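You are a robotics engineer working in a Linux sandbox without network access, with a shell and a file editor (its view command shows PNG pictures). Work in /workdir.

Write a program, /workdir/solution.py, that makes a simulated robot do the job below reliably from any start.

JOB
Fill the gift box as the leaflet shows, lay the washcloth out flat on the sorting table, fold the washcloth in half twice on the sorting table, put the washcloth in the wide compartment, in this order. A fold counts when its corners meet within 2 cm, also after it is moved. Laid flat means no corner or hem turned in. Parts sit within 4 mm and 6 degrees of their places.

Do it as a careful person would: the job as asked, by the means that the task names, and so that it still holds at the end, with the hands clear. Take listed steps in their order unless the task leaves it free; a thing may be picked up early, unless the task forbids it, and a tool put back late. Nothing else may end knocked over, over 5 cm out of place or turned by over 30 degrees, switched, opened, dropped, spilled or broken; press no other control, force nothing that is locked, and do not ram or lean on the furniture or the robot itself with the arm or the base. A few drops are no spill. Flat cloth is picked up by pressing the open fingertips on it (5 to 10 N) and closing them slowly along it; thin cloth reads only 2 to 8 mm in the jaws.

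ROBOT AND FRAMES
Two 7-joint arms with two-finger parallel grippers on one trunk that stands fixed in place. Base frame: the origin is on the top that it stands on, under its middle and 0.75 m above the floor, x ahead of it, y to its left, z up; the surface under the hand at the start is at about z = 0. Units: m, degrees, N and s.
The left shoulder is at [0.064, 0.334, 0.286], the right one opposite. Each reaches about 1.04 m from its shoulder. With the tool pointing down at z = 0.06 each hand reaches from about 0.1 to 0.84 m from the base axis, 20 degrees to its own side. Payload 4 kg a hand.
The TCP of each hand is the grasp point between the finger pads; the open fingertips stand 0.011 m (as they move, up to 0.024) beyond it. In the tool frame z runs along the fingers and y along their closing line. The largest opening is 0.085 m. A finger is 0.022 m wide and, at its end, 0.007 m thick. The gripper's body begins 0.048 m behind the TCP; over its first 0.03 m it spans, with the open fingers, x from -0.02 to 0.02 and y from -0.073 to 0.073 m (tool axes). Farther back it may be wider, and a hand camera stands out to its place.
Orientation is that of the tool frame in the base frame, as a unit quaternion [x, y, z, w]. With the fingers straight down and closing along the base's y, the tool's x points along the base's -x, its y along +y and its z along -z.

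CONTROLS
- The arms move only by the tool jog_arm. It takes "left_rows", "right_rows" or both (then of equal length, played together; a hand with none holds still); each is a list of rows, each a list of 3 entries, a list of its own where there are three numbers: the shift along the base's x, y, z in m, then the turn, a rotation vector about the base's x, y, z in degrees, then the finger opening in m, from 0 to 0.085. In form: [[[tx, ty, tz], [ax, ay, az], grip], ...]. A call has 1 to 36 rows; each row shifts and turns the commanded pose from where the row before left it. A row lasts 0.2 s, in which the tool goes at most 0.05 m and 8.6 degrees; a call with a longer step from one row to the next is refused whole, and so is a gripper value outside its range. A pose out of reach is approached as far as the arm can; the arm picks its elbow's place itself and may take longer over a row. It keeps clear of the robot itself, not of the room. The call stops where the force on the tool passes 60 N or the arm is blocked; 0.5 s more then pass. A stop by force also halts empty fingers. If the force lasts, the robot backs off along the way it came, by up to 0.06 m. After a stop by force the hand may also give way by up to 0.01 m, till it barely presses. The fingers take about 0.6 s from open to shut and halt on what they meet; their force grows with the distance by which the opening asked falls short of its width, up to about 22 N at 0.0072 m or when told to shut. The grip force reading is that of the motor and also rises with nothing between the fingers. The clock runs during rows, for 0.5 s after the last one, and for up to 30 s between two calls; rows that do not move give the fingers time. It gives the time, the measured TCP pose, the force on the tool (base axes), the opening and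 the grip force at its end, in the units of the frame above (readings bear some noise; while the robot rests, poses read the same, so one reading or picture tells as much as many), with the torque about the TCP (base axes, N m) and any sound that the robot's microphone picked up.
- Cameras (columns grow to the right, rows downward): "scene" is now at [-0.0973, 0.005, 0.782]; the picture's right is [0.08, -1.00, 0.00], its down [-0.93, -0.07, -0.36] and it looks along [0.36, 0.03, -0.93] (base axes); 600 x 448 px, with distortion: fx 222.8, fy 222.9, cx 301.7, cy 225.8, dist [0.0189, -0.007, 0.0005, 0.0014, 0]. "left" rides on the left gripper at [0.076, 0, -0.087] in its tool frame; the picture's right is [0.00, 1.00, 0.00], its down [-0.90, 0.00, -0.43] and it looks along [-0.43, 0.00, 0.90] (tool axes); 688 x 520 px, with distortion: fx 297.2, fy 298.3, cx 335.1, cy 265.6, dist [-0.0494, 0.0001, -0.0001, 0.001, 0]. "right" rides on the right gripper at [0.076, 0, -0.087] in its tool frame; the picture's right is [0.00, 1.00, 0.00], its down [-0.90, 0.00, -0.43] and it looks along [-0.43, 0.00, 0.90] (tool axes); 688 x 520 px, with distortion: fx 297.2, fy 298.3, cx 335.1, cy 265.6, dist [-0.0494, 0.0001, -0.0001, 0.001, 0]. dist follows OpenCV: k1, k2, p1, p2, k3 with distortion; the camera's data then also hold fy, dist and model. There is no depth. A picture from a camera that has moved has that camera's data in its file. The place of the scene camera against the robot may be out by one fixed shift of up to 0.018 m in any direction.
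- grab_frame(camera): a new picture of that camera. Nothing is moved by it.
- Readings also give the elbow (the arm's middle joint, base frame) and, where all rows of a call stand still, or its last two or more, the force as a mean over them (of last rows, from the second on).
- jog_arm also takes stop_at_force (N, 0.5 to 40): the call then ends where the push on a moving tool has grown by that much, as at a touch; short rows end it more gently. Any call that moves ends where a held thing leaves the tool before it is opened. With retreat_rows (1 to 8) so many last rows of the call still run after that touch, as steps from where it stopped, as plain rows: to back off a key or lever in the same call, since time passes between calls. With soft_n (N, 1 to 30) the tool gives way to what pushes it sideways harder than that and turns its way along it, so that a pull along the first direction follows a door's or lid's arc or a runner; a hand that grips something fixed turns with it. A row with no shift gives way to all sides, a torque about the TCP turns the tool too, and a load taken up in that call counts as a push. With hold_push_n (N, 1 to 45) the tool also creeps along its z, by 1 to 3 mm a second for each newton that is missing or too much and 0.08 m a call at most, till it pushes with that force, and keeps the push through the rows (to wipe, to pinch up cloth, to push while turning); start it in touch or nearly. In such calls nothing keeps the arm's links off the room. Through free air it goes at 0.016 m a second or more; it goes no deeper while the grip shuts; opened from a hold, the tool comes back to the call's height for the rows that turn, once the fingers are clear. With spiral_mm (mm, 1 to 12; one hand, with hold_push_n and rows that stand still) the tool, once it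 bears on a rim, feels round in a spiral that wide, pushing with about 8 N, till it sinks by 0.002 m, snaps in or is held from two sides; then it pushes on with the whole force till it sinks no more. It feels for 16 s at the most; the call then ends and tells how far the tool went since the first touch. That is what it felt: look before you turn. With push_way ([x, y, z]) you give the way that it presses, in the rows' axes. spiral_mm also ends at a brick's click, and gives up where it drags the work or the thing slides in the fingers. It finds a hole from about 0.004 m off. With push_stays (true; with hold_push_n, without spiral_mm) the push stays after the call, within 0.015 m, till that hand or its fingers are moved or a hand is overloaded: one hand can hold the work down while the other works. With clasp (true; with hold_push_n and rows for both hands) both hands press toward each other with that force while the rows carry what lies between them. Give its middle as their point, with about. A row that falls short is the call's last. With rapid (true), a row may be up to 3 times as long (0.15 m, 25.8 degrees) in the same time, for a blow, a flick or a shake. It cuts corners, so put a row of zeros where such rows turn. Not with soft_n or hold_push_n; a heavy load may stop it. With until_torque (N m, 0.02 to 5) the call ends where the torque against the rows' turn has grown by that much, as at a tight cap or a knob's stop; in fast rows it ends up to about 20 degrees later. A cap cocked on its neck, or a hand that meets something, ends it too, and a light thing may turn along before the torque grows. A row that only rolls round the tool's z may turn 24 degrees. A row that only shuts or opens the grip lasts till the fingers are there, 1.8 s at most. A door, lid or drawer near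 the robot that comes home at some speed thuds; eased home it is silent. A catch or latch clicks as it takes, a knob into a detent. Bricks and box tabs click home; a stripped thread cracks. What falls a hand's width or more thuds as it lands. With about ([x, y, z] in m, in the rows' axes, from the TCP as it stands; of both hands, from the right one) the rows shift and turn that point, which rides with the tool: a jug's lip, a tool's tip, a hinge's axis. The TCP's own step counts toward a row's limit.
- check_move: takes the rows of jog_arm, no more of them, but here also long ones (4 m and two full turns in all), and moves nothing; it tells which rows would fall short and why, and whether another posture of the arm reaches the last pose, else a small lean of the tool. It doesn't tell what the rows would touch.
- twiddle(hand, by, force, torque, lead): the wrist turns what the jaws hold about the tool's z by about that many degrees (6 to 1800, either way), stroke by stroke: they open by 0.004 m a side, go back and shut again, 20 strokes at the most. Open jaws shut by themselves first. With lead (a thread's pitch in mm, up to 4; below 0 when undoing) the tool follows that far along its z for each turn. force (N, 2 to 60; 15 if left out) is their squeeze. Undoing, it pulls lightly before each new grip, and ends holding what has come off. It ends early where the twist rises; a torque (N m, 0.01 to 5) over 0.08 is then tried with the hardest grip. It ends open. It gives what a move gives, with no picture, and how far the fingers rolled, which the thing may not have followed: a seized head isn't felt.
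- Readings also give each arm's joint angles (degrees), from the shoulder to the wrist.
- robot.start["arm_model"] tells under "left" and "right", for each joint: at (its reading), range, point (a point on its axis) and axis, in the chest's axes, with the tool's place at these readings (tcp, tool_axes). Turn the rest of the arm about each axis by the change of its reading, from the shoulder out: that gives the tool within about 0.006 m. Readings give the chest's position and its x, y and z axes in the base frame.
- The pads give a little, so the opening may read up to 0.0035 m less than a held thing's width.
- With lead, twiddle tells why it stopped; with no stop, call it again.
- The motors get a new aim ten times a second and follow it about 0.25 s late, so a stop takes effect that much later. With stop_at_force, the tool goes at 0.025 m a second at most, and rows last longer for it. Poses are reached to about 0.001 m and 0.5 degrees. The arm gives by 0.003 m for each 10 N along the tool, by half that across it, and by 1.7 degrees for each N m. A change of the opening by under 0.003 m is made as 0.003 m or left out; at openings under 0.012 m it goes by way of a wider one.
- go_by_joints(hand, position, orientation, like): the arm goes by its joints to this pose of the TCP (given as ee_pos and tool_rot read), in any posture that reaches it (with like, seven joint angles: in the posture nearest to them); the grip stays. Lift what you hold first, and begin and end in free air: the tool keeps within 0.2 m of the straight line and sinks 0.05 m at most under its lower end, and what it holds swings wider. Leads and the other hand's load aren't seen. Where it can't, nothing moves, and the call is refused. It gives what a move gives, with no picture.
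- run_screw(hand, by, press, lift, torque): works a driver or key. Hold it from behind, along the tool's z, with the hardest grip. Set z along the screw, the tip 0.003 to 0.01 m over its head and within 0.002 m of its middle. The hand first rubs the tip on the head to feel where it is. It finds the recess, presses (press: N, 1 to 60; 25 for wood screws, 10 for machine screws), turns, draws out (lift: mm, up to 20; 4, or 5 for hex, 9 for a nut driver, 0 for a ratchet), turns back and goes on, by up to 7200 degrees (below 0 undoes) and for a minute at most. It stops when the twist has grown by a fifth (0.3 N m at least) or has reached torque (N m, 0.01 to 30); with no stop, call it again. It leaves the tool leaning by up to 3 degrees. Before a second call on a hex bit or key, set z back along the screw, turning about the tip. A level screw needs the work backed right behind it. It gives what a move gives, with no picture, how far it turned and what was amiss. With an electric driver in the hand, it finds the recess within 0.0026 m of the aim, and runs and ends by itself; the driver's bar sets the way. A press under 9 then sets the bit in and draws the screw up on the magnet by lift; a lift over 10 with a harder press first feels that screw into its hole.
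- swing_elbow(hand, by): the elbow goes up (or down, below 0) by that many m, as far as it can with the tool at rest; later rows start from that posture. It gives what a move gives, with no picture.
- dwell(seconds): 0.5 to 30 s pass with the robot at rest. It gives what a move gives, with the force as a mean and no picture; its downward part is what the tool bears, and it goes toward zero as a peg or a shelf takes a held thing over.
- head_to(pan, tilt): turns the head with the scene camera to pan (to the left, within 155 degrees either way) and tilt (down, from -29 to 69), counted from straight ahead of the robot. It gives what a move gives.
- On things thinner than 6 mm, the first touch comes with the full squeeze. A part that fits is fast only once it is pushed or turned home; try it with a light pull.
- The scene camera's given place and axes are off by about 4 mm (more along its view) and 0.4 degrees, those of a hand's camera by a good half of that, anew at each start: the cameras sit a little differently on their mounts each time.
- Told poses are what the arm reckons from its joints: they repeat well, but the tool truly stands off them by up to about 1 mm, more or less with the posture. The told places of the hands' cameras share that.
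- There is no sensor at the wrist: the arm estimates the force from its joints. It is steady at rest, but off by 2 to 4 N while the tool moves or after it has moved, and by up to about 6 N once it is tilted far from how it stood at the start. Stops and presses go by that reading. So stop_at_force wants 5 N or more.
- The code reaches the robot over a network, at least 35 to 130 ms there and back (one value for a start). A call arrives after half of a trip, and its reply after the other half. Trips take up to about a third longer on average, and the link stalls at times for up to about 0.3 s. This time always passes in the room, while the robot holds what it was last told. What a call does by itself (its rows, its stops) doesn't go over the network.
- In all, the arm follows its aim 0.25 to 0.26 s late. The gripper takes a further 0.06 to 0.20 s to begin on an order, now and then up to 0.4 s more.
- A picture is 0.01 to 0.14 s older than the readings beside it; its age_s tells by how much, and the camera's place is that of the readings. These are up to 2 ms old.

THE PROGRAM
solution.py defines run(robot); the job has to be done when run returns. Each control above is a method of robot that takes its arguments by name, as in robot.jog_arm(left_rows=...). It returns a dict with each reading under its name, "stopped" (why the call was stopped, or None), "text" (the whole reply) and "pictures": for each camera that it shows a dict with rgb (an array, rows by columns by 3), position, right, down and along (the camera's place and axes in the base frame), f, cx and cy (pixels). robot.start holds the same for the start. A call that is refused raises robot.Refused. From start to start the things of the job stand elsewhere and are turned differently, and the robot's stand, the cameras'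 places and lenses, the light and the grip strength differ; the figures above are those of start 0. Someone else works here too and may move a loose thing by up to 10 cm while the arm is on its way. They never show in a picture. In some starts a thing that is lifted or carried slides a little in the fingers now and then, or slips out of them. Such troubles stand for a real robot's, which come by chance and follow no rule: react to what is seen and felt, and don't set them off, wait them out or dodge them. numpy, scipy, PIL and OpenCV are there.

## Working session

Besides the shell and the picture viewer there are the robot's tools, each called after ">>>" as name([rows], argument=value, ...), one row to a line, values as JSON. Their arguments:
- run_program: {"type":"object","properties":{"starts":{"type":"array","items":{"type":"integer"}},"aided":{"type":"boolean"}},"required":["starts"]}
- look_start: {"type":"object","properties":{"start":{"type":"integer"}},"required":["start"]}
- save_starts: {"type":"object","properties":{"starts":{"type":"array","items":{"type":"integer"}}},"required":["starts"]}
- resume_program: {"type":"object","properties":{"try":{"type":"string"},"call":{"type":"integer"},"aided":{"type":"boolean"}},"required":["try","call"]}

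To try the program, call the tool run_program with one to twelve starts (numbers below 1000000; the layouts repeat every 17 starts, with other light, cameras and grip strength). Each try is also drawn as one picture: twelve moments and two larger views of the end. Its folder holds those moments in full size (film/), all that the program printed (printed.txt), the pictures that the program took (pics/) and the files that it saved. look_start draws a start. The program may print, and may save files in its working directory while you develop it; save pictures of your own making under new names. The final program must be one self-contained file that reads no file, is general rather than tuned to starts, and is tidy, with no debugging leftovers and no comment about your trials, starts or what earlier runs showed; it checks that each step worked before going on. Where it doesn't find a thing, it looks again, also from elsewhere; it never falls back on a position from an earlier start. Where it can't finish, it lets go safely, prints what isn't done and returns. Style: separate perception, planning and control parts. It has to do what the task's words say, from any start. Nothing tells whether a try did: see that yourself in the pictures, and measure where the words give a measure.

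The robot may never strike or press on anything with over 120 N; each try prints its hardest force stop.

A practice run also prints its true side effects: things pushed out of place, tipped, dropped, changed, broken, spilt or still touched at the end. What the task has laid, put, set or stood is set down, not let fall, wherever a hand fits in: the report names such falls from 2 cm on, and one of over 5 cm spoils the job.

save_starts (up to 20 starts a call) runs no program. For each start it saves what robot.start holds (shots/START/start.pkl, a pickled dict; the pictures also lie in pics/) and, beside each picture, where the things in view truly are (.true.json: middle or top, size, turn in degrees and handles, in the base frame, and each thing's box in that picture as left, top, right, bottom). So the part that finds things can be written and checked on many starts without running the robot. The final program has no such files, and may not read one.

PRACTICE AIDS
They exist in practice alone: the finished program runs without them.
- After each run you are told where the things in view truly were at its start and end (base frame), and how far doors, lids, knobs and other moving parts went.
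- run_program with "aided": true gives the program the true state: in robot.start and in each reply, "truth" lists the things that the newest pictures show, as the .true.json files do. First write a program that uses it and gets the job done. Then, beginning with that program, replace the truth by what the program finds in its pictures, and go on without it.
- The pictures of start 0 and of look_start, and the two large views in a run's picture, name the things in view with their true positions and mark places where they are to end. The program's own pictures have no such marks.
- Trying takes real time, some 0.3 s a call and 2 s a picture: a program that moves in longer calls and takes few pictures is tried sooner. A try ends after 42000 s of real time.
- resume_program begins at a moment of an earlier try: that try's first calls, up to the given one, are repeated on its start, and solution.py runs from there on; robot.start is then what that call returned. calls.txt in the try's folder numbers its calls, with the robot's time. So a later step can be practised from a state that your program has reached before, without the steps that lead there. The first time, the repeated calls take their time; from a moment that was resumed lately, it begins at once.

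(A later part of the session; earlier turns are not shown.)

```bash
cd /workdir && cat src/d_view.py src/e_shapes.py src/f_parts.py
```

```text
# ======================================================================================
# Perception: cameras and colours
# ======================================================================================

class View:
    """A picture with its camera."""

    def __init__(self, picture, cast=np.ones(3)):
        self.rgb, self.cast = np.asarray(picture["rgb"]), cast
        self.position = np.array(picture["position"], float)
        axes = np.array([picture[key] for key in ("right", "down", "along")], float)
        self.axes = Rotation.from_matrix(axes).as_matrix()
        self.matrix = np.array([[picture["f"], 0, picture["cx"]],
                                [0, picture.get("fy", picture["f"]), picture["cy"]], [0, 0, 1]])
        self.dist = np.array(picture.get("dist", np.zeros(5)), float)

    def remounted(self, error):
        """This view with its camera shifted (m) and turned (rad) in its own axes."""
        view = copy.copy(self)
        view.position = self.position + error[:3] @ self.axes
        view.axes = Rotation.from_rotvec(error[3:]).as_matrix().T @ self.axes
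        return view

    def project(self, points):
        local = (np.asarray(points) - self.position) @ self.axes.T
        depth = np.maximum(local[..., 2], 1e-4)
        x, y = local[..., 0] / depth, local[..., 1] / depth
        k1, k2, p1, p2 = self.dist[:4]
        r2 = np.minimum(x * x + y * y, 4.0)
        k = 1 + k1 * r2 + k2 * r2 * r2
        x, y = (x * k + 2 * p1 * x * y + p2 * (r2 + 2 * x * x),
                y * k + p1 * (r2 + 2 * y * y) + 2 * p2 * x * y)
        pixels = np.stack([x, y], -1) * np.diag(self.matrix)[:2] + self.matrix[:2, 2]
        return np.clip(pixels, -1e4, 1e4)

    def rays(self, pixels):
        flat = cv2.undistortPoints(np.array(pixels, float).reshape(-1, 1, 2), self.matrix, self.dist)
        return np.column_stack([flat.reshape(-1, 2), np.ones(len(flat))]) @ self.axes

    def on_level(self, pixels, z):
        """Where the pixels' rays meet the level at height z."""
        rays = self.rays(pixels)
        return self.position + rays * (z - self.position[2]) / rays[:, 2:]

    @cached_property
    def log_rgb(self):
        return np.log(cv2.GaussianBlur(self.rgb.astype(np.float32), (0, 0), 0.7) + 4)

    @cached_property
    def magenta(self):
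        """Red and blue against green: little changed by shadow or by warm or cold light."""
        return self.log_rgb @ np.float32([1, -2, 1])

    @cached_property
    def past_fingers(self):
        """The part of a hand camera's picture that open fingers leave free."""
        rows, columns = np.indices(self.rgb.shape[:2])
        x = (columns - self.matrix[0, 2]) / self.matrix[0, 0]
        y = (rows - self.matrix[1, 2]) / self.matrix[1, 1]
        return (y < 0.11) | ((abs(x) < 0.3) & (y < 0.58))

    @cached_property
    def white(self):
        """The darkest channel, as a share of what is bright in the picture."""
        darkest = cv2.GaussianBlur(self.rgb.astype(np.float32), (0, 0), 0.6).min(2)
        return darkest / np.percentile(darkest, 95)

    @cached_property
    def hsv(self):
        """Hue (degrees), saturation and value, freed of the camera's colour cast."""
        neutral = cv2.GaussianBlur(self.rgb.astype(np.float32), (0, 0), 0.7) / (255 * self.cast)
        return cv2.cvtColor(neutral.astype(np.float32), cv2.COLOR_RGB2HSV)

    @cached_property
    def brown(self):
        """Red against green, which tells card from wood; dulled where a jar's colour shows."""
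        red = cv2.GaussianBlur(self.log_rgb @ np.float32([1, -1, 0]), (0, 0), 0.7)
        red -= math.log(self.cast[0] / self.cast[1])
        gaudy = (self.hsv[..., 1] > 0.68) | (abs(wrap(self.hsv[..., 0] - 40)) > 35) | (red > 0.45)
        return np.where(gaudy, 0.12, np.maximum(red, 0.08))

    @staticmethod
    def at_pixels(image, pixels):
        """Values of `image` at pixels; 0 outside."""
        flat = np.reshape(pixels, (-1, pixels.shape[-2], 2)).astype(np.float32)
        values = cv2.remap(np.asarray(image, np.float32), flat, None, cv2.INTER_LINEAR)
        return values.reshape(pixels.shape[:-1] + image.shape[2:])

    def sample(self, image, points):
        """Values of `image`, which is as large as the picture, at points in the room."""
        return self.at_pixels(image, self.project(points))


class Grid:
    """A raster on a level of the room, for pictures seen from straight above."""

    def __init__(self, frame, u_range, v_range, cell):
        self.frame, self.cell = frame, cell
        self.u, self.v = np.arange(*u_range, cell), np.arange(*v_range, cell)

    def points(self, z):
        u, v = np.meshgrid(self.u, self.v)
        return self.frame.to_base(np.stack([u, v, np.full_like(u, z)], -1))

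    def to_base(self, cells, z=0.0):
        """Points in the room for (column, row) pairs."""
        local = np.asarray(cells, float) * self.cell + [self.u[0], self.v[0]]
        return self.frame.to_base(np.concatenate([local, np.full_like(local[..., :1], z)], -1))

    def to_cells(self, points):
        return (self.frame.to_local(points)[..., :2] - [self.u[0], self.v[0]]) / self.cell


# ======================================================================================
# Perception: things of known shape
# ======================================================================================

def search(view, image, marks, centre, reach, yaws, cell=0.003):
    """Frame near `centre` at which `image` best agrees with `marks`, rows of u, v, z, weight."""
    rim = math.ceil(np.linalg.norm(marks[:, :2], axis=1).max() / cell) + 1
    count = 2 * round(reach / cell) + 1
    bounds = np.array([-(count // 2 + rim), count // 2 + rim + 0.5]) * cell
    grid = Grid(Frame(at_height(centre, 0), 0), bounds, bounds, cell)
    levels = {z: view.sample(image, grid.points(z)) for z in set(marks[:, 2])}
    best = (-np.inf, None)
    for yaw in yaws:
        offsets = (marks[:, :2] @ Frame(None, yaw).axes[:2, :2] / cell).round().astype(int) + rim
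        score = sum(weight * levels[z][row:row + count, column:column + count]
                    for (column, row), (z, weight) in zip(offsets, marks[:, 2:].astype(float)))
        if score.max() > best[0]:
            row, column = np.unravel_index(score.argmax(), score.shape)
            best = score.max(), Frame(grid.to_base([column + rim, row + rim]), float(yaw))
    return best[1]


class Edges:
    """Straight borders of a thing in its own frame, cut into short pieces."""

    def __init__(self, borders, piece=0.016):
        """`borders` holds start, end and the side on which the picture's values are higher."""
        points, inward = [], []
        for start, end, side in borders:
            count = max(1, round(math.dist(start, end) / piece))
            points += list(np.linspace(start, end, count * 9).reshape(count, 9, 3))
            inward += [side] * count
        self.points, self.inward = np.array(points), np.array(inward, float)

    def marks(self, gap):
        """Marks for `search`: on the thing and beside it, `gap` from each piece."""
        return np.concatenate([
            np.column_stack([(self.points[:, 4] + sign * gap * self.inward).round(3),
                             np.full(len(self.points), sign)]) for sign in (1, -1)])

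    def sight(self, view, image, frame, reach, contrast):
        """Which pieces show within `reach` metres of their places, their pixels and normals."""
        points = frame.to_base(self.points)
        pixels = view.project(points)
        along = pixels[:, -1] - pixels[:, 0]
        normal = along[:, ::-1] * [1, -1] / (np.linalg.norm(along, axis=1)[:, None] + 1e-9)
        inward = view.project(points[:, 4] + 0.001 * self.inward @ frame.axes) - pixels[:, 4]
        normal *= np.sign((normal * inward).sum(1))[:, None]
        most = max(2.0, reach * view.matrix[0, 0] / math.dist(points.mean((0, 1)), view.position))
        steps = np.arange(-most - 1.5, most + 1.6, 0.25)
        across = pixels[:, :, None] + steps[:, None] * normal[:, None, None]
        profiles = view.at_pixels(image, across).mean(1)
        rise = profiles[:, 8:] - profiles[:, :-8]
        peak = rise[:, 2:-2].argmax(1) + 2
        left, top, right = (rise[np.arange(len(rise)), peak + k] for k in (-2, 0, 2))
        shift = steps[peak + 4] + 0.25 * (right - left) / np.maximum(2 * top - left - right, 1e-9)
        in_view = view.at_pixels(view.past_fingers, across).min((1, 2)) > 0.99
        seen = in_view & (top > contrast) & (top >= np.maximum(left, right))
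        return seen, in_view, pixels[:, 4] + shift[:, None] * normal, normal


@dataclass
class Fit:
    """A fitted frame, the error of the camera's mount, and how well the borders agree."""
    frame: Frame
    mount: np.ndarray
    agreement: float
    pieces: int


MOUNT_SPREAD = np.array([0.002, 0.002, 0.005, 0.004, 0.004, 0.004])
LEVEL_PLAY, NO_PLAY = (0.02, 0.02, 0, 5, 0, 0), (0,) * 6


def fit_edges(sights, frame, reaches, contrast, play=LEVEL_PLAY, mount_free=False):
    """Move `frame` till the borders meet those in the pictures; `sights` are (view, image, edges).

    `play` tells how far the frame may be off, in the order of Frame.moved.
    """
    spread = np.r_[play, MOUNT_SPREAD * mount_free]
    free = np.flatnonzero(spread)
    state = np.zeros(len(free))

    def unpack(state):
        values = np.zeros(len(spread))
        values[free] = state * spread[free]
        return frame.moved(values[:3], *values[3:6]), values[6:]

    def misses(state, found):
        placed, mount = unpack(state)
        return np.concatenate([
            ((view.remounted(mount).project(placed.to_base(edges.points[seen, 4]))
              - pixels[seen]) * normal[seen]).sum(1)
            for (view, _, edges), (seen, _, pixels, normal) in zip(sights, found)])

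    for reach in reaches:
        placed, mount = unpack(state)
        found = [edges.sight(view.remounted(mount), image, placed, reach, contrast)
                 for view, image, edges in sights]
        slack = 0.5 + 100 * reach
        state = least_squares(lambda state: np.r_[misses(state, found) / slack, 0.5 * state], state,
                              loss="cauchy").x
    agreeing = int((abs(misses(state, found)) < 1.2).sum())
    DBG["misses"] = misses(state, found); DBG["found"] = found #DBG
    return Fit(*unpack(state), agreeing / max(1, sum(row[1].sum() for row in found)), agreeing)


def box_walls():
    """Middle lines of the walls' tops, short of the corners, with their normals."""
    u, v = BOX_HALF - BOX_WALL / 2
    return ([((x, 0.006 - v, BOX_RIM), (x, v - 0.006, BOX_RIM), unit(0)) for x in (-u, u)]
            + [((0.006 - u, y, BOX_RIM), (u - 0.006, y, BOX_RIM), unit(90)) for y in (-v, DIVIDER, v)])


RIM = Edges([(start - side * BOX_WALL / 2, end - side * BOX_WALL / 2, side)
             for start, end, normal in box_walls() for side in (normal, -normal)])


def spot_box(view, centre):
    """The box anywhere around `centre`, by the thin white lines of its rim; None if not there."""
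    lines = cv2.morphologyEx(view.log_rgb.min(2), cv2.MORPH_TOPHAT, np.ones((7, 7)))
    lines = cv2.GaussianBlur(np.minimum(lines, 0.25) * view.past_fingers, (0, 0), 1.5)
    marks = np.array([(*point, 1) for start, end, _ in box_walls()
                      for point in np.linspace(start, end, round(math.dist(start, end) / 0.015))])
    frame = search(view, lines, marks, centre, 0.25, range(-180, 180, 2))
    return fit_box([view], frame, mount_free=True)


def fit_box(views, frame, play=LEVEL_PLAY, mount_free=False):
    fit = fit_edges([(view, view.white, RIM) for view in views], frame,
                    (0.007, 0.003, 0.0015), 0.03, play, mount_free)
    return fit if fit.agreement > 0.5 and fit.pieces > 25 else None


FACE_UP = np.array([0, LEAFLET_RIDGE, LEAFLET_HEIGHT]) / math.hypot(LEAFLET_RIDGE, LEAFLET_HEIGHT)
LEAFLET_BORDER = Edges(
    [((0.006 - LEAFLET_HALF_WIDTH, 0, 0), (LEAFLET_HALF_WIDTH - 0.006, 0, 0), unit(90))]
    + [(side * LEAFLET_HALF_WIDTH * unit(0) + 0.01 * FACE_UP,
        side * LEAFLET_HALF_WIDTH * unit(0) + 0.15 * FACE_UP, -side * unit(0)) for side in (-1, 1)])


def spot_leaflet(view, centre, reach=0.22):
    """The leaflet that faces the robot, by the foot and the sides of its white front; or None."""
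    pale = cv2.GaussianBlur(view.log_rgb.min(2), (0, 0), 1.5)
    pale = np.clip(pale, *np.percentile(pale[view.past_fingers], (30, 97)))
    pale = (pale - pale.mean()) * view.past_fingers
    frame = search(view, pale, LEAFLET_BORDER.marks(0.005), centre, reach, range(-130, -9, 2), 0.004)
    fit = fit_edges([(view, view.white, LEAFLET_BORDER)], frame, (0.01, 0.004), 0.03)
    return fit if fit.agreement > 0.5 and fit.pieces > 20 else None


# ======================================================================================
# Perception: jars, strips and the leaflet's plan
# ======================================================================================

# Hue, its tolerance and the least saturation of each jar, under white light.
COLOURS = {"orange": (25, 12, 0.66), "yellow": (49, 11, 0.55), "green": (137, 30, 0.25),
           "blue": (217, 16, 0.36), "purple": (259, 23, 0.22), "pink": (329, 24, 0.2)}
ROUND = np.array([unit(angle) for angle in range(0, 361, 15)])
LID_BORDER = Edges([(LID_RADIUS * a, LID_RADIUS * b, -unit(bearing(a + b)))
                    for a, b in zip(ROUND, ROUND[1:])])
JAR_HULL = np.concatenate([radius * ROUND[1:] - UP * depth for radius, depth in (
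    (LID_RADIUS, 0), (JAR_RADIUS, 0.02), (JAR_RADIUS, 0.028), (JAR_RADIUS, JAR_HEIGHT))])


def white_of(view, box):
    """The colour in which this camera shows the white floor of the empty box."""
    floor = Grid(box, (-0.05, 0.05), (0.02, 0.1), 0.005).points(BOX_FLOOR)
    colour = np.median(view.sample(view.rgb, floor).reshape(-1, 3), axis=0)
    return colour / colour.mean()


def colour_mask(hsv, colour, floor=0.05):
    hue, tolerance, saturation = COLOURS[colour]
    return ((abs(wrap(hsv[..., 0] - hue)) < tolerance) & (hsv[..., 1] > saturation)
            & (hsv[..., 2] > floor))


def patches(mask, least):
    """Contours of the patches in `mask` that have at least so many pixels."""
    mask = cv2.morphologyEx(mask.astype(np.uint8), cv2.MORPH_OPEN, np.ones((3, 3)))
    contours = cv2.findContours(mask, cv2.RETR_EXTERNAL, cv2.CHAIN_APPROX_NONE)[0]
    return [contour[:, 0] for contour in contours if cv2.contourArea(contour) >= least]


def spot_jars(view, colour):
    """Rough places of the patches that have a jar's colour and size, the likeliest first."""
    found = []
    for pixels in patches(colour_mask(view.hsv, colour), 60):
        if view.rays(pixels)[:, 2].max() < -0.2:
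            rim = view.on_level(pixels, 0.06)
            area = cv2.contourArea(rim[:, :2].astype(np.float32))
            if 0.0006 < area < 0.0045:
                found.append((abs(area - 0.002), rim.mean(0)))
    return [place for _, place in sorted(found, key=lambda pair: pair[0])]


def outline_jar(views, colour, place):
    """The frame on the lid of the jar near `place`, by its coloured silhouette; or None.

    The lid and the shoulder have to fill the silhouette; label and shadow may hide the rest.
    """
    ways, reaches = ROUND[1:, :2].T, []
    for view in views:
        near = [pixels for pixels in patches(colour_mask(view.hsv, colour), 30)
                if span(view.on_level(pixels.mean(0), 0.05)[0], place) < 0.06]
        if not near:
            return None
        reaches.append((np.concatenate(near) @ ways).max(0) + 0.8)

    def frame(state):
        return Frame(state[:3], 0.0, at_height(state[3:], 0) * 1000).moved((0, 0, JAR_HEIGHT / 2))

    def misses(state):
        models = [view.project(frame(state).to_base(JAR_HULL)) @ ways for view in views]
        return np.concatenate([np.clip(reach, model[:-len(ways.T)].max(0), model.max(0)) - reach
                               for model, reach in zip(models, reaches)])

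    state = guess = np.r_[at_height(place, 0.038), 0, 0]
    for slack in (4, 1):
        state = least_squares(lambda s: np.r_[misses(s), (s - guess)[2:] / [0.004, 0.015, 0.015]],
                              state, loss="cauchy", f_scale=slack, x_scale=0.01).x
    return frame(state) if (abs(misses(state)) < 1.5).mean() > 0.6 else None


def fit_lid(views, colour, lid, play=(0.01, 0.01, 0.005, 0, 15, 15)):
    """The frame on the jar's lid near `lid`, by the lid's rim and the jar's flanks; or None."""
    if lid is None or not all(lid_shows(view, colour, lid) for view in views):
        return None
    sights = []
    for view in views:
        unlike = view.log_rgb - np.median(view.sample(view.log_rgb, lid.to_base(0.01 * ROUND)), axis=0)
        ways = bearing(lid.to_local(view.position)) + np.r_[-108:-60:12, 60:108:12]
        flanks = Edges([(JAR_RADIUS * unit(way) - UP * 0.021, JAR_RADIUS * unit(way + 12) - UP * 0.021,
                         -unit(way + 6)) for way in ways])
        sights += [(view, -np.sqrt(np.linalg.norm(unlike, axis=2) + 0.3), LID_BORDER),
                   (view, -np.sqrt(2 * unlike.std(2) + 0.3), flanks)]
    fit = fit_edges(sights, lid, (0.004, 0.002, 0.001), 0.02, play)
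    DBG["lid_fit"] = fit #DBG
    return fit.frame if fit.pieces > 18 * len(views) else None


def lid_shows(view, colour, lid):
    coloured = colour_mask(view.hsv, colour) & view.past_fingers
    return view.sample(coloured, lid.to_base(0.012 * ROUND)).mean() > 0.9


def strip_borders(length, seen_from):
    """Top and ends of the strip's face on its +v (1) or -v (-1) side."""
    u, v = length / 2, seen_from * STRIP_THICKNESS / 2
    return Edges([((0.004 - u, v, 0), (u - 0.004, v, 0), -UP)]
                 + [((side * u, v, -0.036), (side * u, v, -0.002), -side * unit(0))
                    for side in (-1, 1)], piece=0.008)


def fit_strip(views, length, strip, share=0.7, play=LEVEL_PLAY):
    """The frame on top of the strip near `strip`, if so much of its silhouette shows; or None."""
    sights = [(view, view.brown - 0.2 * view.log_rgb[..., 1],
               strip_borders(length, np.sign(strip.to_local(view.position)[1]))) for view in views]
    fit = fit_edges(sights, strip, (0.005, 0.002, 0.001), 0.015, play)
    DBG["strip_fit"] = fit #DBG
    return fit.frame if fit.pieces > share * sum(len(edges.points) for *_, edges in sights) else None


def spot_strip(view, length, centre, reach, box):
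    """A strip that stands in a holder, by its brown face against the board; None if not there."""
    u, heights = length / 2, (0.022, 0.032, 0.042)
    marks = np.array([(x, 0, z, 1) for x in np.linspace(0.004 - u, u - 0.004, 12) for z in heights]
                     + [(x, 0, 0.058, -1.5) for x in np.linspace(-u, u, 12)]
                     + [(side * (u + 0.006), 0, z, -3) for side in (-1, 1) for z in heights])
    brown = view.brown.copy()
    outline = box.to_base(list(itertools.product(*zip([*-BOX_HALF, 0], [*BOX_HALF, BOX_RIM]))))
    cv2.fillConvexPoly(brown, cv2.convexHull(view.project(outline).astype(np.int32)), 0.1)
    frame = search(view, brown, marks, centre, reach, range(-90, 90, 3), 0.002)
    frame.origin[2] = HOLDER_FLOOR + STRIP_HEIGHT
    return fit_strip([view], length, frame, 0.5)


def read_plan(view, leaflet):
    """The colours in the leaflet's view from above: the row at the divider, then the outer one."""
    cell = 0.001
    u, up = np.meshgrid(np.arange(-LEAFLET_HALF_WIDTH, LEAFLET_HALF_WIDTH, cell),
                        np.arange(0, 0.15, cell))
    face = leaflet.to_base(u[..., None] * unit(0) + up[..., None] * FACE_UP)
    hsv = view.sample(view.hsv, face) * view.sample(view.past_fingers, face)[..., None]
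    hsv[..., 0] = view.at_pixels(view.hsv[..., 0], view.project(face).round())
    hsv[..., 1] *= 1.25
    discs = {}
    for colour in COLOURS:
        circles = [(cv2.minEnclosingCircle(pixels), cv2.contourArea(pixels))
                   for pixels in patches(colour_mask(hsv, colour), 60)]
        discs[colour] = [np.array(centre) for (centre, radius), area in circles
                         if area > 0.6 * math.pi * radius ** 2]
    for centres in itertools.product(*discs.values()):
        order = sorted(zip(discs, centres), key=lambda pair: -pair[1][1])
        rows = [sorted(row, key=lambda pair: pair[1][0]) for row in (order[:3], order[3:])]
        places = np.array([[centre for _, centre in row] for row in rows])
        if max(np.ptp(places[..., 0], axis=0).max(), np.ptp(places[..., 1], axis=1).max()) < 5:
            return [[colour for colour, _ in row] for row in rows]
    return None
```

```bash
cd /workdir && cat src/h_cloth_seen.py src/j_room.py src/k_box_plan.py
```

```text
# ======================================================================================
# Perception: the washcloth
# ======================================================================================

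PINK = 0.26


@dataclass
class Corner:
    """A convex corner of the cloth's outline."""
    point: np.ndarray
    inward: float
    angle: float
    blunt: float
    index: int

    @property
    def flaw(self):
        """0 for a crisp right angle, 1 and more for what is unlike the corner of a hem."""
        return max(abs(self.angle - 88) / 20, self.blunt / 0.006)


class Outline:
    """The cloth's rim on the table: evenly spaced points, anticlockwise."""

    SPACING = 0.002

    def __init__(self, points, seen):
        lengths = np.r_[0, np.cumsum(np.linalg.norm(np.diff(points, axis=0), axis=1))]
        along = np.arange(0, lengths[-1], self.SPACING)
        self.points = np.column_stack([np.interp(along, lengths, points[:, k]) for k in range(3)])
        self.seen = np.interp(along, lengths, seen.astype(float)) > 0.99
        moments = cv2.moments(self.points[:, :2].astype(np.float32) * 1000)
        self.area = moments["m00"] / 1e6
        self.centre = np.array([moments["m10"], moments["m01"], 0]) / moments["m00"] / 1000

    @property
    def whole(self):
        return self.seen.mean() > 0.97

    def stretch(self, index, start, end):
        """Indices of the points from `start` to `end` metres along the rim from `index`."""
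        steps = np.arange(round(start / self.SPACING), round(end / self.SPACING) + 1)
        return (index + steps) % len(self.points)

    def line(self, index, start, end):
        """Middle and direction of the rim over a stretch."""
        points = self.points[self.stretch(index, start, end)]
        way = np.linalg.svd(points - points.mean(0))[2][0]
        return points.mean(0), way * np.sign(way @ (points[-1] - points[0]))

    @cached_property
    def corners(self):
        reach = round(0.016 / self.SPACING)
        back = self.points - np.roll(self.points, reach, 0)
        ahead = np.roll(self.points, -reach, 0) - self.points
        turn = np.degrees(np.arctan2(np.cross(back, ahead)[:, 2], (back * ahead).sum(1)))
        peaks = (turn > 35) & (turn == ndimage.maximum_filter1d(turn, 2 * reach + 1, mode="wrap"))
        found = []
        for index in np.flatnonzero(peaks):
            if not self.seen[self.stretch(index, -0.012, 0.012)].all():
                continue
            (a, into), (b, out) = self.line(index, -0.03, -0.005), self.line(index, 0.005, 0.03)
            angle = 180 - wrap(bearing(out) - bearing(into)) % 360
            if not 15 < angle < 150:
                continue
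            apex = a + into * np.cross(b - a, out)[2] / np.cross(into, out)[2]
            inward = out - into
            near = self.points[self.stretch(index, -0.012, 0.012)]
            blunt = max(0.0, ((near - apex) @ unit(bearing(inward))).min())
            point = apex + unit(bearing(inward)) * max(0.0, blunt - 0.0015)
            found.append(Corner(point, bearing(inward), angle, blunt, int(index)))
        return found

    def corner_near(self, point, within):
        near = [corner for corner in self.corners if span(corner.point, point) < within]
        return min(near, key=lambda corner: span(corner.point, point), default=None)

    def rectangle(self):
        """Frame and sides of the tightest rectangle around the rim."""
        centre, sides, yaw = cv2.minAreaRect(self.points[:, :2].astype(np.float32) * 1000)
        return Frame(at_height(centre, 0) / 1000, yaw), np.array(sides) / 1000


def find_cloth(view, room, z=0.004, on_hand=True):
    """Outline of the largest pink patch on the table outside the box, or None."""
    bright = cv2.blur(view.rgb.max(2), (3, 3)) > 0.22 * np.median(view.rgb)
    free = view.past_fingers if on_hand else np.ones_like(bright)
    pink = (view.magenta > PINK) & (view.log_rgb[..., 0] > view.log_rgb[..., 2] - 0.05)
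    mask = cv2.morphologyEx((pink & bright & free).astype(np.uint8), cv2.MORPH_OPEN, np.ones((2, 2)))
    mask = np.roll(mask, (-1, -1), (0, 1)) | mask & pink
    open_view = cv2.erode((free & bright).astype(np.uint8), np.ones((7, 7)), borderValue=0)
    best = None
    for contour in cv2.findContours(mask, cv2.RETR_EXTERNAL, cv2.CHAIN_APPROX_NONE)[0]:
        pixels = contour[::-1 if cv2.contourArea(contour, True) > 0 else 1, 0]
        if cv2.contourArea(contour) < 150 or (view.rays(pixels)[:, 2] > -0.2).any():
            continue
        smooth = ndimage.gaussian_filter1d(pixels.astype(float), 1.0, axis=0, mode="wrap")
        outline = Outline(view.on_level(smooth, z), open_view[pixels[:, 1], pixels[:, 0]] > 0)
        if (outline.area > 0.0012 and not room.over_box(outline.centre)
                and (best is None or outline.area > best.area)):
            best = outline
    return best


def flat_corners(outline):
    """The four corners, anticlockwise, if the outline is that of the whole cloth lying flat."""
    corners = sorted((corner for corner in outline.corners if corner.flaw < 1.3),
                     key=lambda corner: -span(corner.point, outline.centre))[:4]
    corners.sort(key=lambda corner: corner.index)
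    if len(corners) < 4 or outline.area < 0.93 * CLOTH_SIDE ** 2:
        return None
    sides = [span(a.point, b.point) for a, b in zip(corners, corners[1:] + corners[:1])]
    return corners if min(sides) > CLOTH_SIDE - 0.018 else None


def cloth_frame(outline, near_yaw):
    """Frame and sides of the rectangle around the cloth, with its u near `near_yaw`."""
    frame, sides = outline.rectangle()
    yaw = near_yaw + wrap(frame.yaw - near_yaw, 90)
    return Frame(frame.origin, yaw), sides if abs(wrap(yaw - frame.yaw, 180)) < 45 else sides[::-1]


def open_side(outline, near_yaw):
    """Frame along the side of a folded cloth that faces the robot, from the middle of that side."""
    frame, sides = cloth_frame(outline, near_yaw)
    ends = [outline.corner_near(frame.to_base([*(sides * [side, -1] / 2), 0]), 0.035)
            for side in (-1, 1)]
    if None in ends:
        raise Failed("the folded cloth has no square corners")
    return Frame(at_height((ends[0].point + ends[1].point) / 2, 0),
                 bearing(ends[1].point - ends[0].point))


def free_hems(outline):
    """Pairs of crisp corners, in anticlockwise order, with a whole straight hem between them."""
    crisp = [corner for corner in outline.corners if corner.flaw < 1]
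    pairs = []
    for a, b in zip(crisp, crisp[1:] + crisp[:1]):
        length = span(a.point, b.point)
        along_rim = (b.index - a.index) % len(outline.points) * outline.SPACING
        if abs(length - CLOTH_SIDE) < 0.025 and along_rim < 1.12 * length:
            pairs.append((a, b))
    return pairs


# ======================================================================================
# Planning: room and reach
# ======================================================================================

PARKED = {"left": Pose(np.array([0.42, 0.12, 0.38]), 150.0, np.zeros(3), WIDE_OPEN),
          "right": Pose(np.array([0.25, -0.7, 0.28]), 135.0, np.zeros(3), WIDE_OPEN)}


@lru_cache
def hand_hull(opening):
    """Points on the outside of the gripper, its camera and the wrist, in the tool frame."""
    tip, half = finger_length(opening), opening / 2
    edge = np.array([[0.011, half + 0.007, tip], [0.011, half + 0.012, tip - 0.036],
                     [0.02, half + 0.029, tip - 0.041], [0.02, 0.063 + half / 4, -0.055],
                     [0.02, 0.063 + half / 4, -0.065], [0.03, 0.045, -0.085]])
    finger = np.concatenate([np.linspace(a, b, count, endpoint=False)
                             for a, b, count in zip(edge, edge[1:], (8, 4, 4, 2, 4))] + [edge[-1:]])
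    fingers = [finger * [x, y, 1] for x in (-1, -0.33, 0.33, 1) for y in (-1, 1)]
    blocks = [list(itertools.product(*sides)) for sides in (
        ((0.064, 0.098), (-0.016, 0.016), (-0.113, -0.08)),
        ((-0.056, -0.028), (-0.02, 0.02), (-0.117, -0.08)),
        ((0.078,), (-0.046, 0, 0.046), (-0.166, -0.14)))]
    wrist = [unit(angle) * POST_RADIUS + UP * z for angle in range(0, 360, 45)
             for z in np.arange(-0.31, -0.09, 0.035)]
    return np.concatenate(fingers + blocks + [wrist])


def block_distance(points, low, high):
    beyond = np.maximum(np.subtract(low, points), np.subtract(points, high))
    return np.linalg.norm(np.maximum(beyond, 0), axis=-1) + np.minimum(beyond.max(-1), 0)


def post_distance(points, foot, radius, height):
    aside = np.linalg.norm(points[..., :2] - np.asarray(foot)[:2], axis=-1) - radius
    return np.maximum(aside, points[..., 2] - height)


class Room:
    """What the hands and the cloth have to keep clear of."""

    def __init__(self):
        self.leaflet = None
        self.box = None
        self.jars = {}
        self.partitions = []

    def move_box(self, box):
        """The jars share the board with the box."""
        self.jars = {colour: lid.carried(self.box, box) for colour, lid in self.jars.items()}
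        self.box = box

    def note_packed(self, part):
        top = part.goal(self.box)
        if part.colour:
            self.jars[part.colour] = top
        else:
            ends = [top.at(side * part.length / 2, 0) for side in (-1, 1)]
            self.partitions.append(tuple(self.box.to_local(ends)))

    def over_box(self, point):
        return self.box is not None and (abs(self.box.to_local(point)[:2]) < BOX_HALF).all()

    @staticmethod
    def to_robot(points, reserve):
        mast = np.minimum(post_distance(points, (0, 0), POST_RADIUS, 0.06),
                          block_distance(points, (-0.1, -0.028, 0.05), (0.066, 0.028, 0.1)))
        pole = block_distance(points, (-0.12, -0.025, 0.1), (0.015, 0.025, 0.6))
        return np.minimum.reduce([mast, pole] + [
            post_distance(points, SHOULDER[hand], POST_RADIUS, 0.33) - reserve for hand in HANDS])

    def to_leaflet(self, points):
        u, v, z = np.moveaxis(self.leaflet.to_local(points), -1, 0)
        front = (z * LEAFLET_RIDGE - v * LEAFLET_HEIGHT) / math.hypot(LEAFLET_RIDGE, LEAFLET_HEIGHT)
        faces = np.maximum.reduce([front, v - LEAFLET_DEPTH, z - LEAFLET_HEIGHT])
        side = abs(u) - LEAFLET_HALF_WIDTH
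        return np.where((side > 0) & (faces > 0), np.hypot(side, faces), np.maximum(side, faces))

    def to_box(self, points):
        local = self.box.to_local(points)
        return np.minimum(
            block_distance(local, (*-BOX_HALF, -1), (*BOX_HALF, BOX_RIM)),
            block_distance(local, (*(-BOX_HALF - 0.012), -1), (*(BOX_HALF + 0.012), 0.02)))

    def to_walls(self, points):
        """Distance to the open box: its floor, its walls and the strips that are in it."""
        local = self.box.to_local(points)
        ends = [(start, end) for start, end, _ in box_walls()] + self.partitions
        return np.minimum.reduce([local[..., 2] - BOX_FLOOR] + [
            block_distance(local, np.minimum(start, end) - [0.002, 0.002, 1],
                           np.maximum(start, end) + [0.002, 0.002, 0]) for start, end in ends])

    def distance(self, points, reserve=0.0, inside=False):
        points = np.asarray(points)
        distances = [self.to_robot(points, reserve)]
        if self.leaflet:
            distances.append(self.to_leaflet(points))
        if self.box:
            distances.append(self.to_walls(points) if inside else self.to_box(points))
        for lid in self.jars.values():
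            local = lid.to_local(points)
            distances += [np.maximum(post_distance(local, (0, 0), radius, top), -JAR_HEIGHT - local[..., 2])
                          for radius, top in ((LID_RADIUS + 0.001, 0.0), (JAR_RADIUS, -0.016))]
        return np.minimum.reduce(distances)

    def clearance(self, *poses, inside=False):
        """Least room around the hand; the robot keeps a reserve of its own from its posts."""
        hulls = [pose.p + hand_hull(pose.grip) @ pose.rot.T for pose in poses]
        return self.distance(np.concatenate(hulls), 0.013, inside).min()


def in_reach(hand, pose):
    """Whether the arm, elbow up, can take the pose with the yaw as it is counted."""
    wrist = wrist_of(pose)
    if not 0.252 < math.dist(wrist, SHOULDER[hand]) < UPPER_ARM + FOREARM - 0.008:
        return False
    forearm = (wrist - highest_elbow(hand, pose)) / FOREARM
    bend = math.degrees(math.acos(np.clip(forearm @ pose.rot[:, 2], -1, 1)))
    return bend < 114 and 10 < pose.yaw - wrist_bearing(hand, pose) < 350


def leans(most, step=5):
    """Level lean vectors up to `most` degrees, the smallest first."""
    return [np.zeros(3)] + [unit(way) * size for size in range(step, most + 1, step)
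                            for way in range(0, 360, 30)]


def plan_pose(room, hand, tip, yaw, lean=(0, 0, 0), grips=(0.0,), margin=0.008, most=40):
    """The pose nearest to the wanted lean that has its fingertips at `tip`, or None."""
    for extra in leans(most):
        poses = [Pose.from_tip(tip, yaw, extra + lean, grip) for grip in grips]
        if in_reach(hand, poses[0]) and room.clearance(*poses) > margin:
            return poses[0]
    return None


def plan_view(room, hand, target, height, yaws):
    """An open hand whose camera is `height` above `target`, with it in the free part of the picture."""
    for extra in leans(30):
        for yaw in yaws:
            pose = Pose(np.zeros(3), yaw, extra, WIDE_OPEN)
            camera = pose.rot @ [CAMERA_OFFSET, 0, -CAMERA_HEIGHT]
            sight = pose.rot @ [-0.14, 0, 1]
            pose = wound(hand, pose.shifted(target - camera - sight * height))
            if in_reach(hand, pose) and room.clearance(pose) > 0.025:
                return pose
    raise Failed("no place to look from")


def plan_route(room, start, goal, lowest=0.09):
    """Poses that lead from `start` to `goal` over whatever stands between."""
    def clear(a, b):
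        return room.clearance(*(a.blend(b, share) for share in np.linspace(0, 1, 13)))

    need = min(0.025, room.clearance(start) - 0.003, room.clearance(goal) - 0.003)
    for height in np.arange(lowest, 0.4, 0.04):
        up = start.raised(max(0.0, height - start.p[2]))
        over = goal.raised(max(0.0, height - goal.p[2]))
        if clear(up, over) > need:
            break
    return [pose for pose, end in ((up, start), (over, goal)) if pose.p[2] > end.p[2]] + [goal]


# ======================================================================================
# Planning: the parts of the gift box
# ======================================================================================

CARRY_HEIGHT = 0.094

# Shifts along and across the hand's plane that are tried in turn where a part does not go in.
STRIP_OFFSETS = ((0, 0), (0, 0), (0, 0.001), (0, -0.001), (0.001, 0), (-0.001, 0), (0, 0.002), (0, -0.002))
JAR_OFFSETS = ((0, 0), (0.004, 0), (-0.004, 0), (0, 0.003), (0, -0.003))


@dataclass
class Part:
    """A strip (with a length) or a jar (with a colour), and its place in the box's frame."""
    name: str
    place: tuple
    length: float = 0.0
    colour: str = ""

    @property
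    def height(self):
        return JAR_HEIGHT if self.colour else STRIP_HEIGHT

    @property
    def width(self):
        return 2 * LID_RADIUS if self.colour else STRIP_THICKNESS

    def goal(self, box):
        """The frame on its top when it is in its place."""
        u, v, turn = self.place
        return Frame(box.at(u, v, BOX_FLOOR + self.height), box.yaw + turn)


def plan_parts(rows):
    """The parts in the order of the leaflet; `rows` are the colours that it shows."""
    inner = BOX_HALF - BOX_WALL
    u, v = (inner[0] + SLOT_OFFSET) / 2, (inner[1] + NARROW_MIDDLE) / 2 + 0.0007
    return ([Part("long strip", (0, NARROW_MIDDLE, 0), LONG_STRIP)]
            + [Part("short strip", (side * SLOT_OFFSET, NARROW_MIDDLE, 90), SHORT_STRIP)
               for side in (-1, 1)]
            + [Part(colour + " jar", (column * u, NARROW_MIDDLE + side * v, 0), colour=colour)
               for row, side in zip(rows, (1, -1)) for colour, column in zip(row, (-1, 0, 1))])


@dataclass
class Grasp:
    """The right hand on a part: fingertips `along` its u and `depth` under its top, leant along u."""
    along: float
    depth: float
    lean: float
    width: float

    def pose(self, frame, opening=0.0):
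        local = Pose.from_tip((self.along, 0, -self.depth), 0.0, unit(0) * self.lean, self.width)
        return wound("right", Pose.from_rotation(frame.to_base(local.p), frame.axes.T @ local.rot,
                                                 0.0, opening))

    def as_taken(self, frame, pose):
        """The grasp that a hand at `pose` has on the part at `frame`."""
        tip, way = frame.to_local(pose.opened(self.width).tip), frame.axes @ pose.rot[:, 2]
        return Grasp(tip[0], -tip[2], math.degrees(math.atan2(way[0], -way[2])), self.width)

    @property
    def wide(self):
        """The opening with which the fingers come onto the part."""
        return 0.010 + 1.2 * self.width

    @property
    def loose(self):
        """The opening with which they let go of it."""
        return max(0.013, self.width + 0.005)


def grasp_room(room, grasp, frame, opening):
    """Room around the hand on its way down onto `frame`; negative where it does not reach."""
    poses = [grasp.pose(frame, opening).raised(by) for by in (0, 0.03, 0.09)]
    if not all(in_reach("right", pose) for pose in poses):
        return -1.0
    return room.clearance(*poses, inside=True)


def plan_grasp(room, part, seen, goal):
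    """A grasp that fits at both ends, with the part's frames there turned to suit it."""
    turns = range(0, 360, 15 if part.colour else 180)
    alongs = (0.0,) if part.length != SHORT_STRIP else (-0.032, -0.026, -0.02, 0.02, 0.026, 0.032)
    options = []
    for lean, along, turn in itertools.product(range(-40, 41, 4), alongs, turns):
        depth = (0.024 if part.length == LONG_STRIP else 0.016) - 0.011 * abs(math.sin(math.radians(lean)))
        grasp, end = Grasp(along, depth, lean, part.width), goal.moved((0, 0, 0), turn)
        clear = grasp_room(room, grasp, end, grasp.loose)
        if clear > 0.001:
            options.append((abs(lean) + 300 * abs(along) - 2500 * min(clear, 0.008), grasp, end))
    for _, grasp, end in sorted(options, key=lambda option: option[0]):
        starts = [(min(grasp_room(room, grasp, start, grasp.wide), 0.012), start)
                  for start in (replace(seen, yaw=(end if part.colour else seen).yaw + turn)
                                for turn in turns)]
        clear, start = max(starts, key=lambda pair: pair[0] - 1e-5 * abs(
            grasp.pose(pair[1]).yaw - grasp.pose(end).yaw))
        if clear > 0.003:
            print("  grasp", part.name, grasp, "yaws %.0f %.0f" % (grasp.pose(start).yaw, grasp.pose(end).yaw), "room %.4f %.4f" % (clear, grasp_room(room, grasp, end, grasp.loose))) #DBG
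            return grasp, start, end
    raise Failed(f"no room to take the {part.name}")


def plan_carry(grasp, part, start, end):
    """Poses that lift the part, turn it upright and bring it over its place."""
    top = CARRY_HEIGHT + part.height
    first, last = grasp.pose(start), grasp.pose(end)
    turn = last.yaw - first.yaw
    over = [grasp.pose(Frame(at_height((1 - share) * start.origin + share * end.origin, top),
                             start.yaw + turned * turn))
            for share, turned in ((0.0, 0.0), (0.25, 0.5), (0.5, 1.0), (1.0, 1.0))]
    return [first.raised(0.02)] + over


def plan_entry(grasp, part, end):
    """Poses that bring the part's foot under the rim. A strip has hardly any room at its ends,
    so one end dips in first and goes up to its wall before the other follows."""
    rise = BOX_RIM - BOX_FLOOR
    if part.colour:
        return [grasp.pose(end).raised(rise + 0.004)]
    corner, pitch = np.array([-part.length / 2, 0, -part.height]), -math.degrees(0.008 / part.length)
    marks = [(0.003, 0.004, pitch), (0.003, -0.004, pitch), (-0.0008, -0.004, pitch),
             (-0.0008, -0.004, 0), (0.0, -0.0045, 0)]
    return [grasp.pose(end.moved(corner + [along, 0, rise + z], 0, pitch).moved(-corner))
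            for along, z, pitch in marks]


def plan_hover(room, lid, yaws):
    """An open hand above a jar, which its camera then sees at a slant."""
    for yaw in yaws:
        pose = plan_pose(room, "right", lid + UP * 0.075, yaw, grips=(WIDE_OPEN,), most=10)
        if pose:
            return pose
    return plan_view(room, "right", lid, 0.18, yaws)
```

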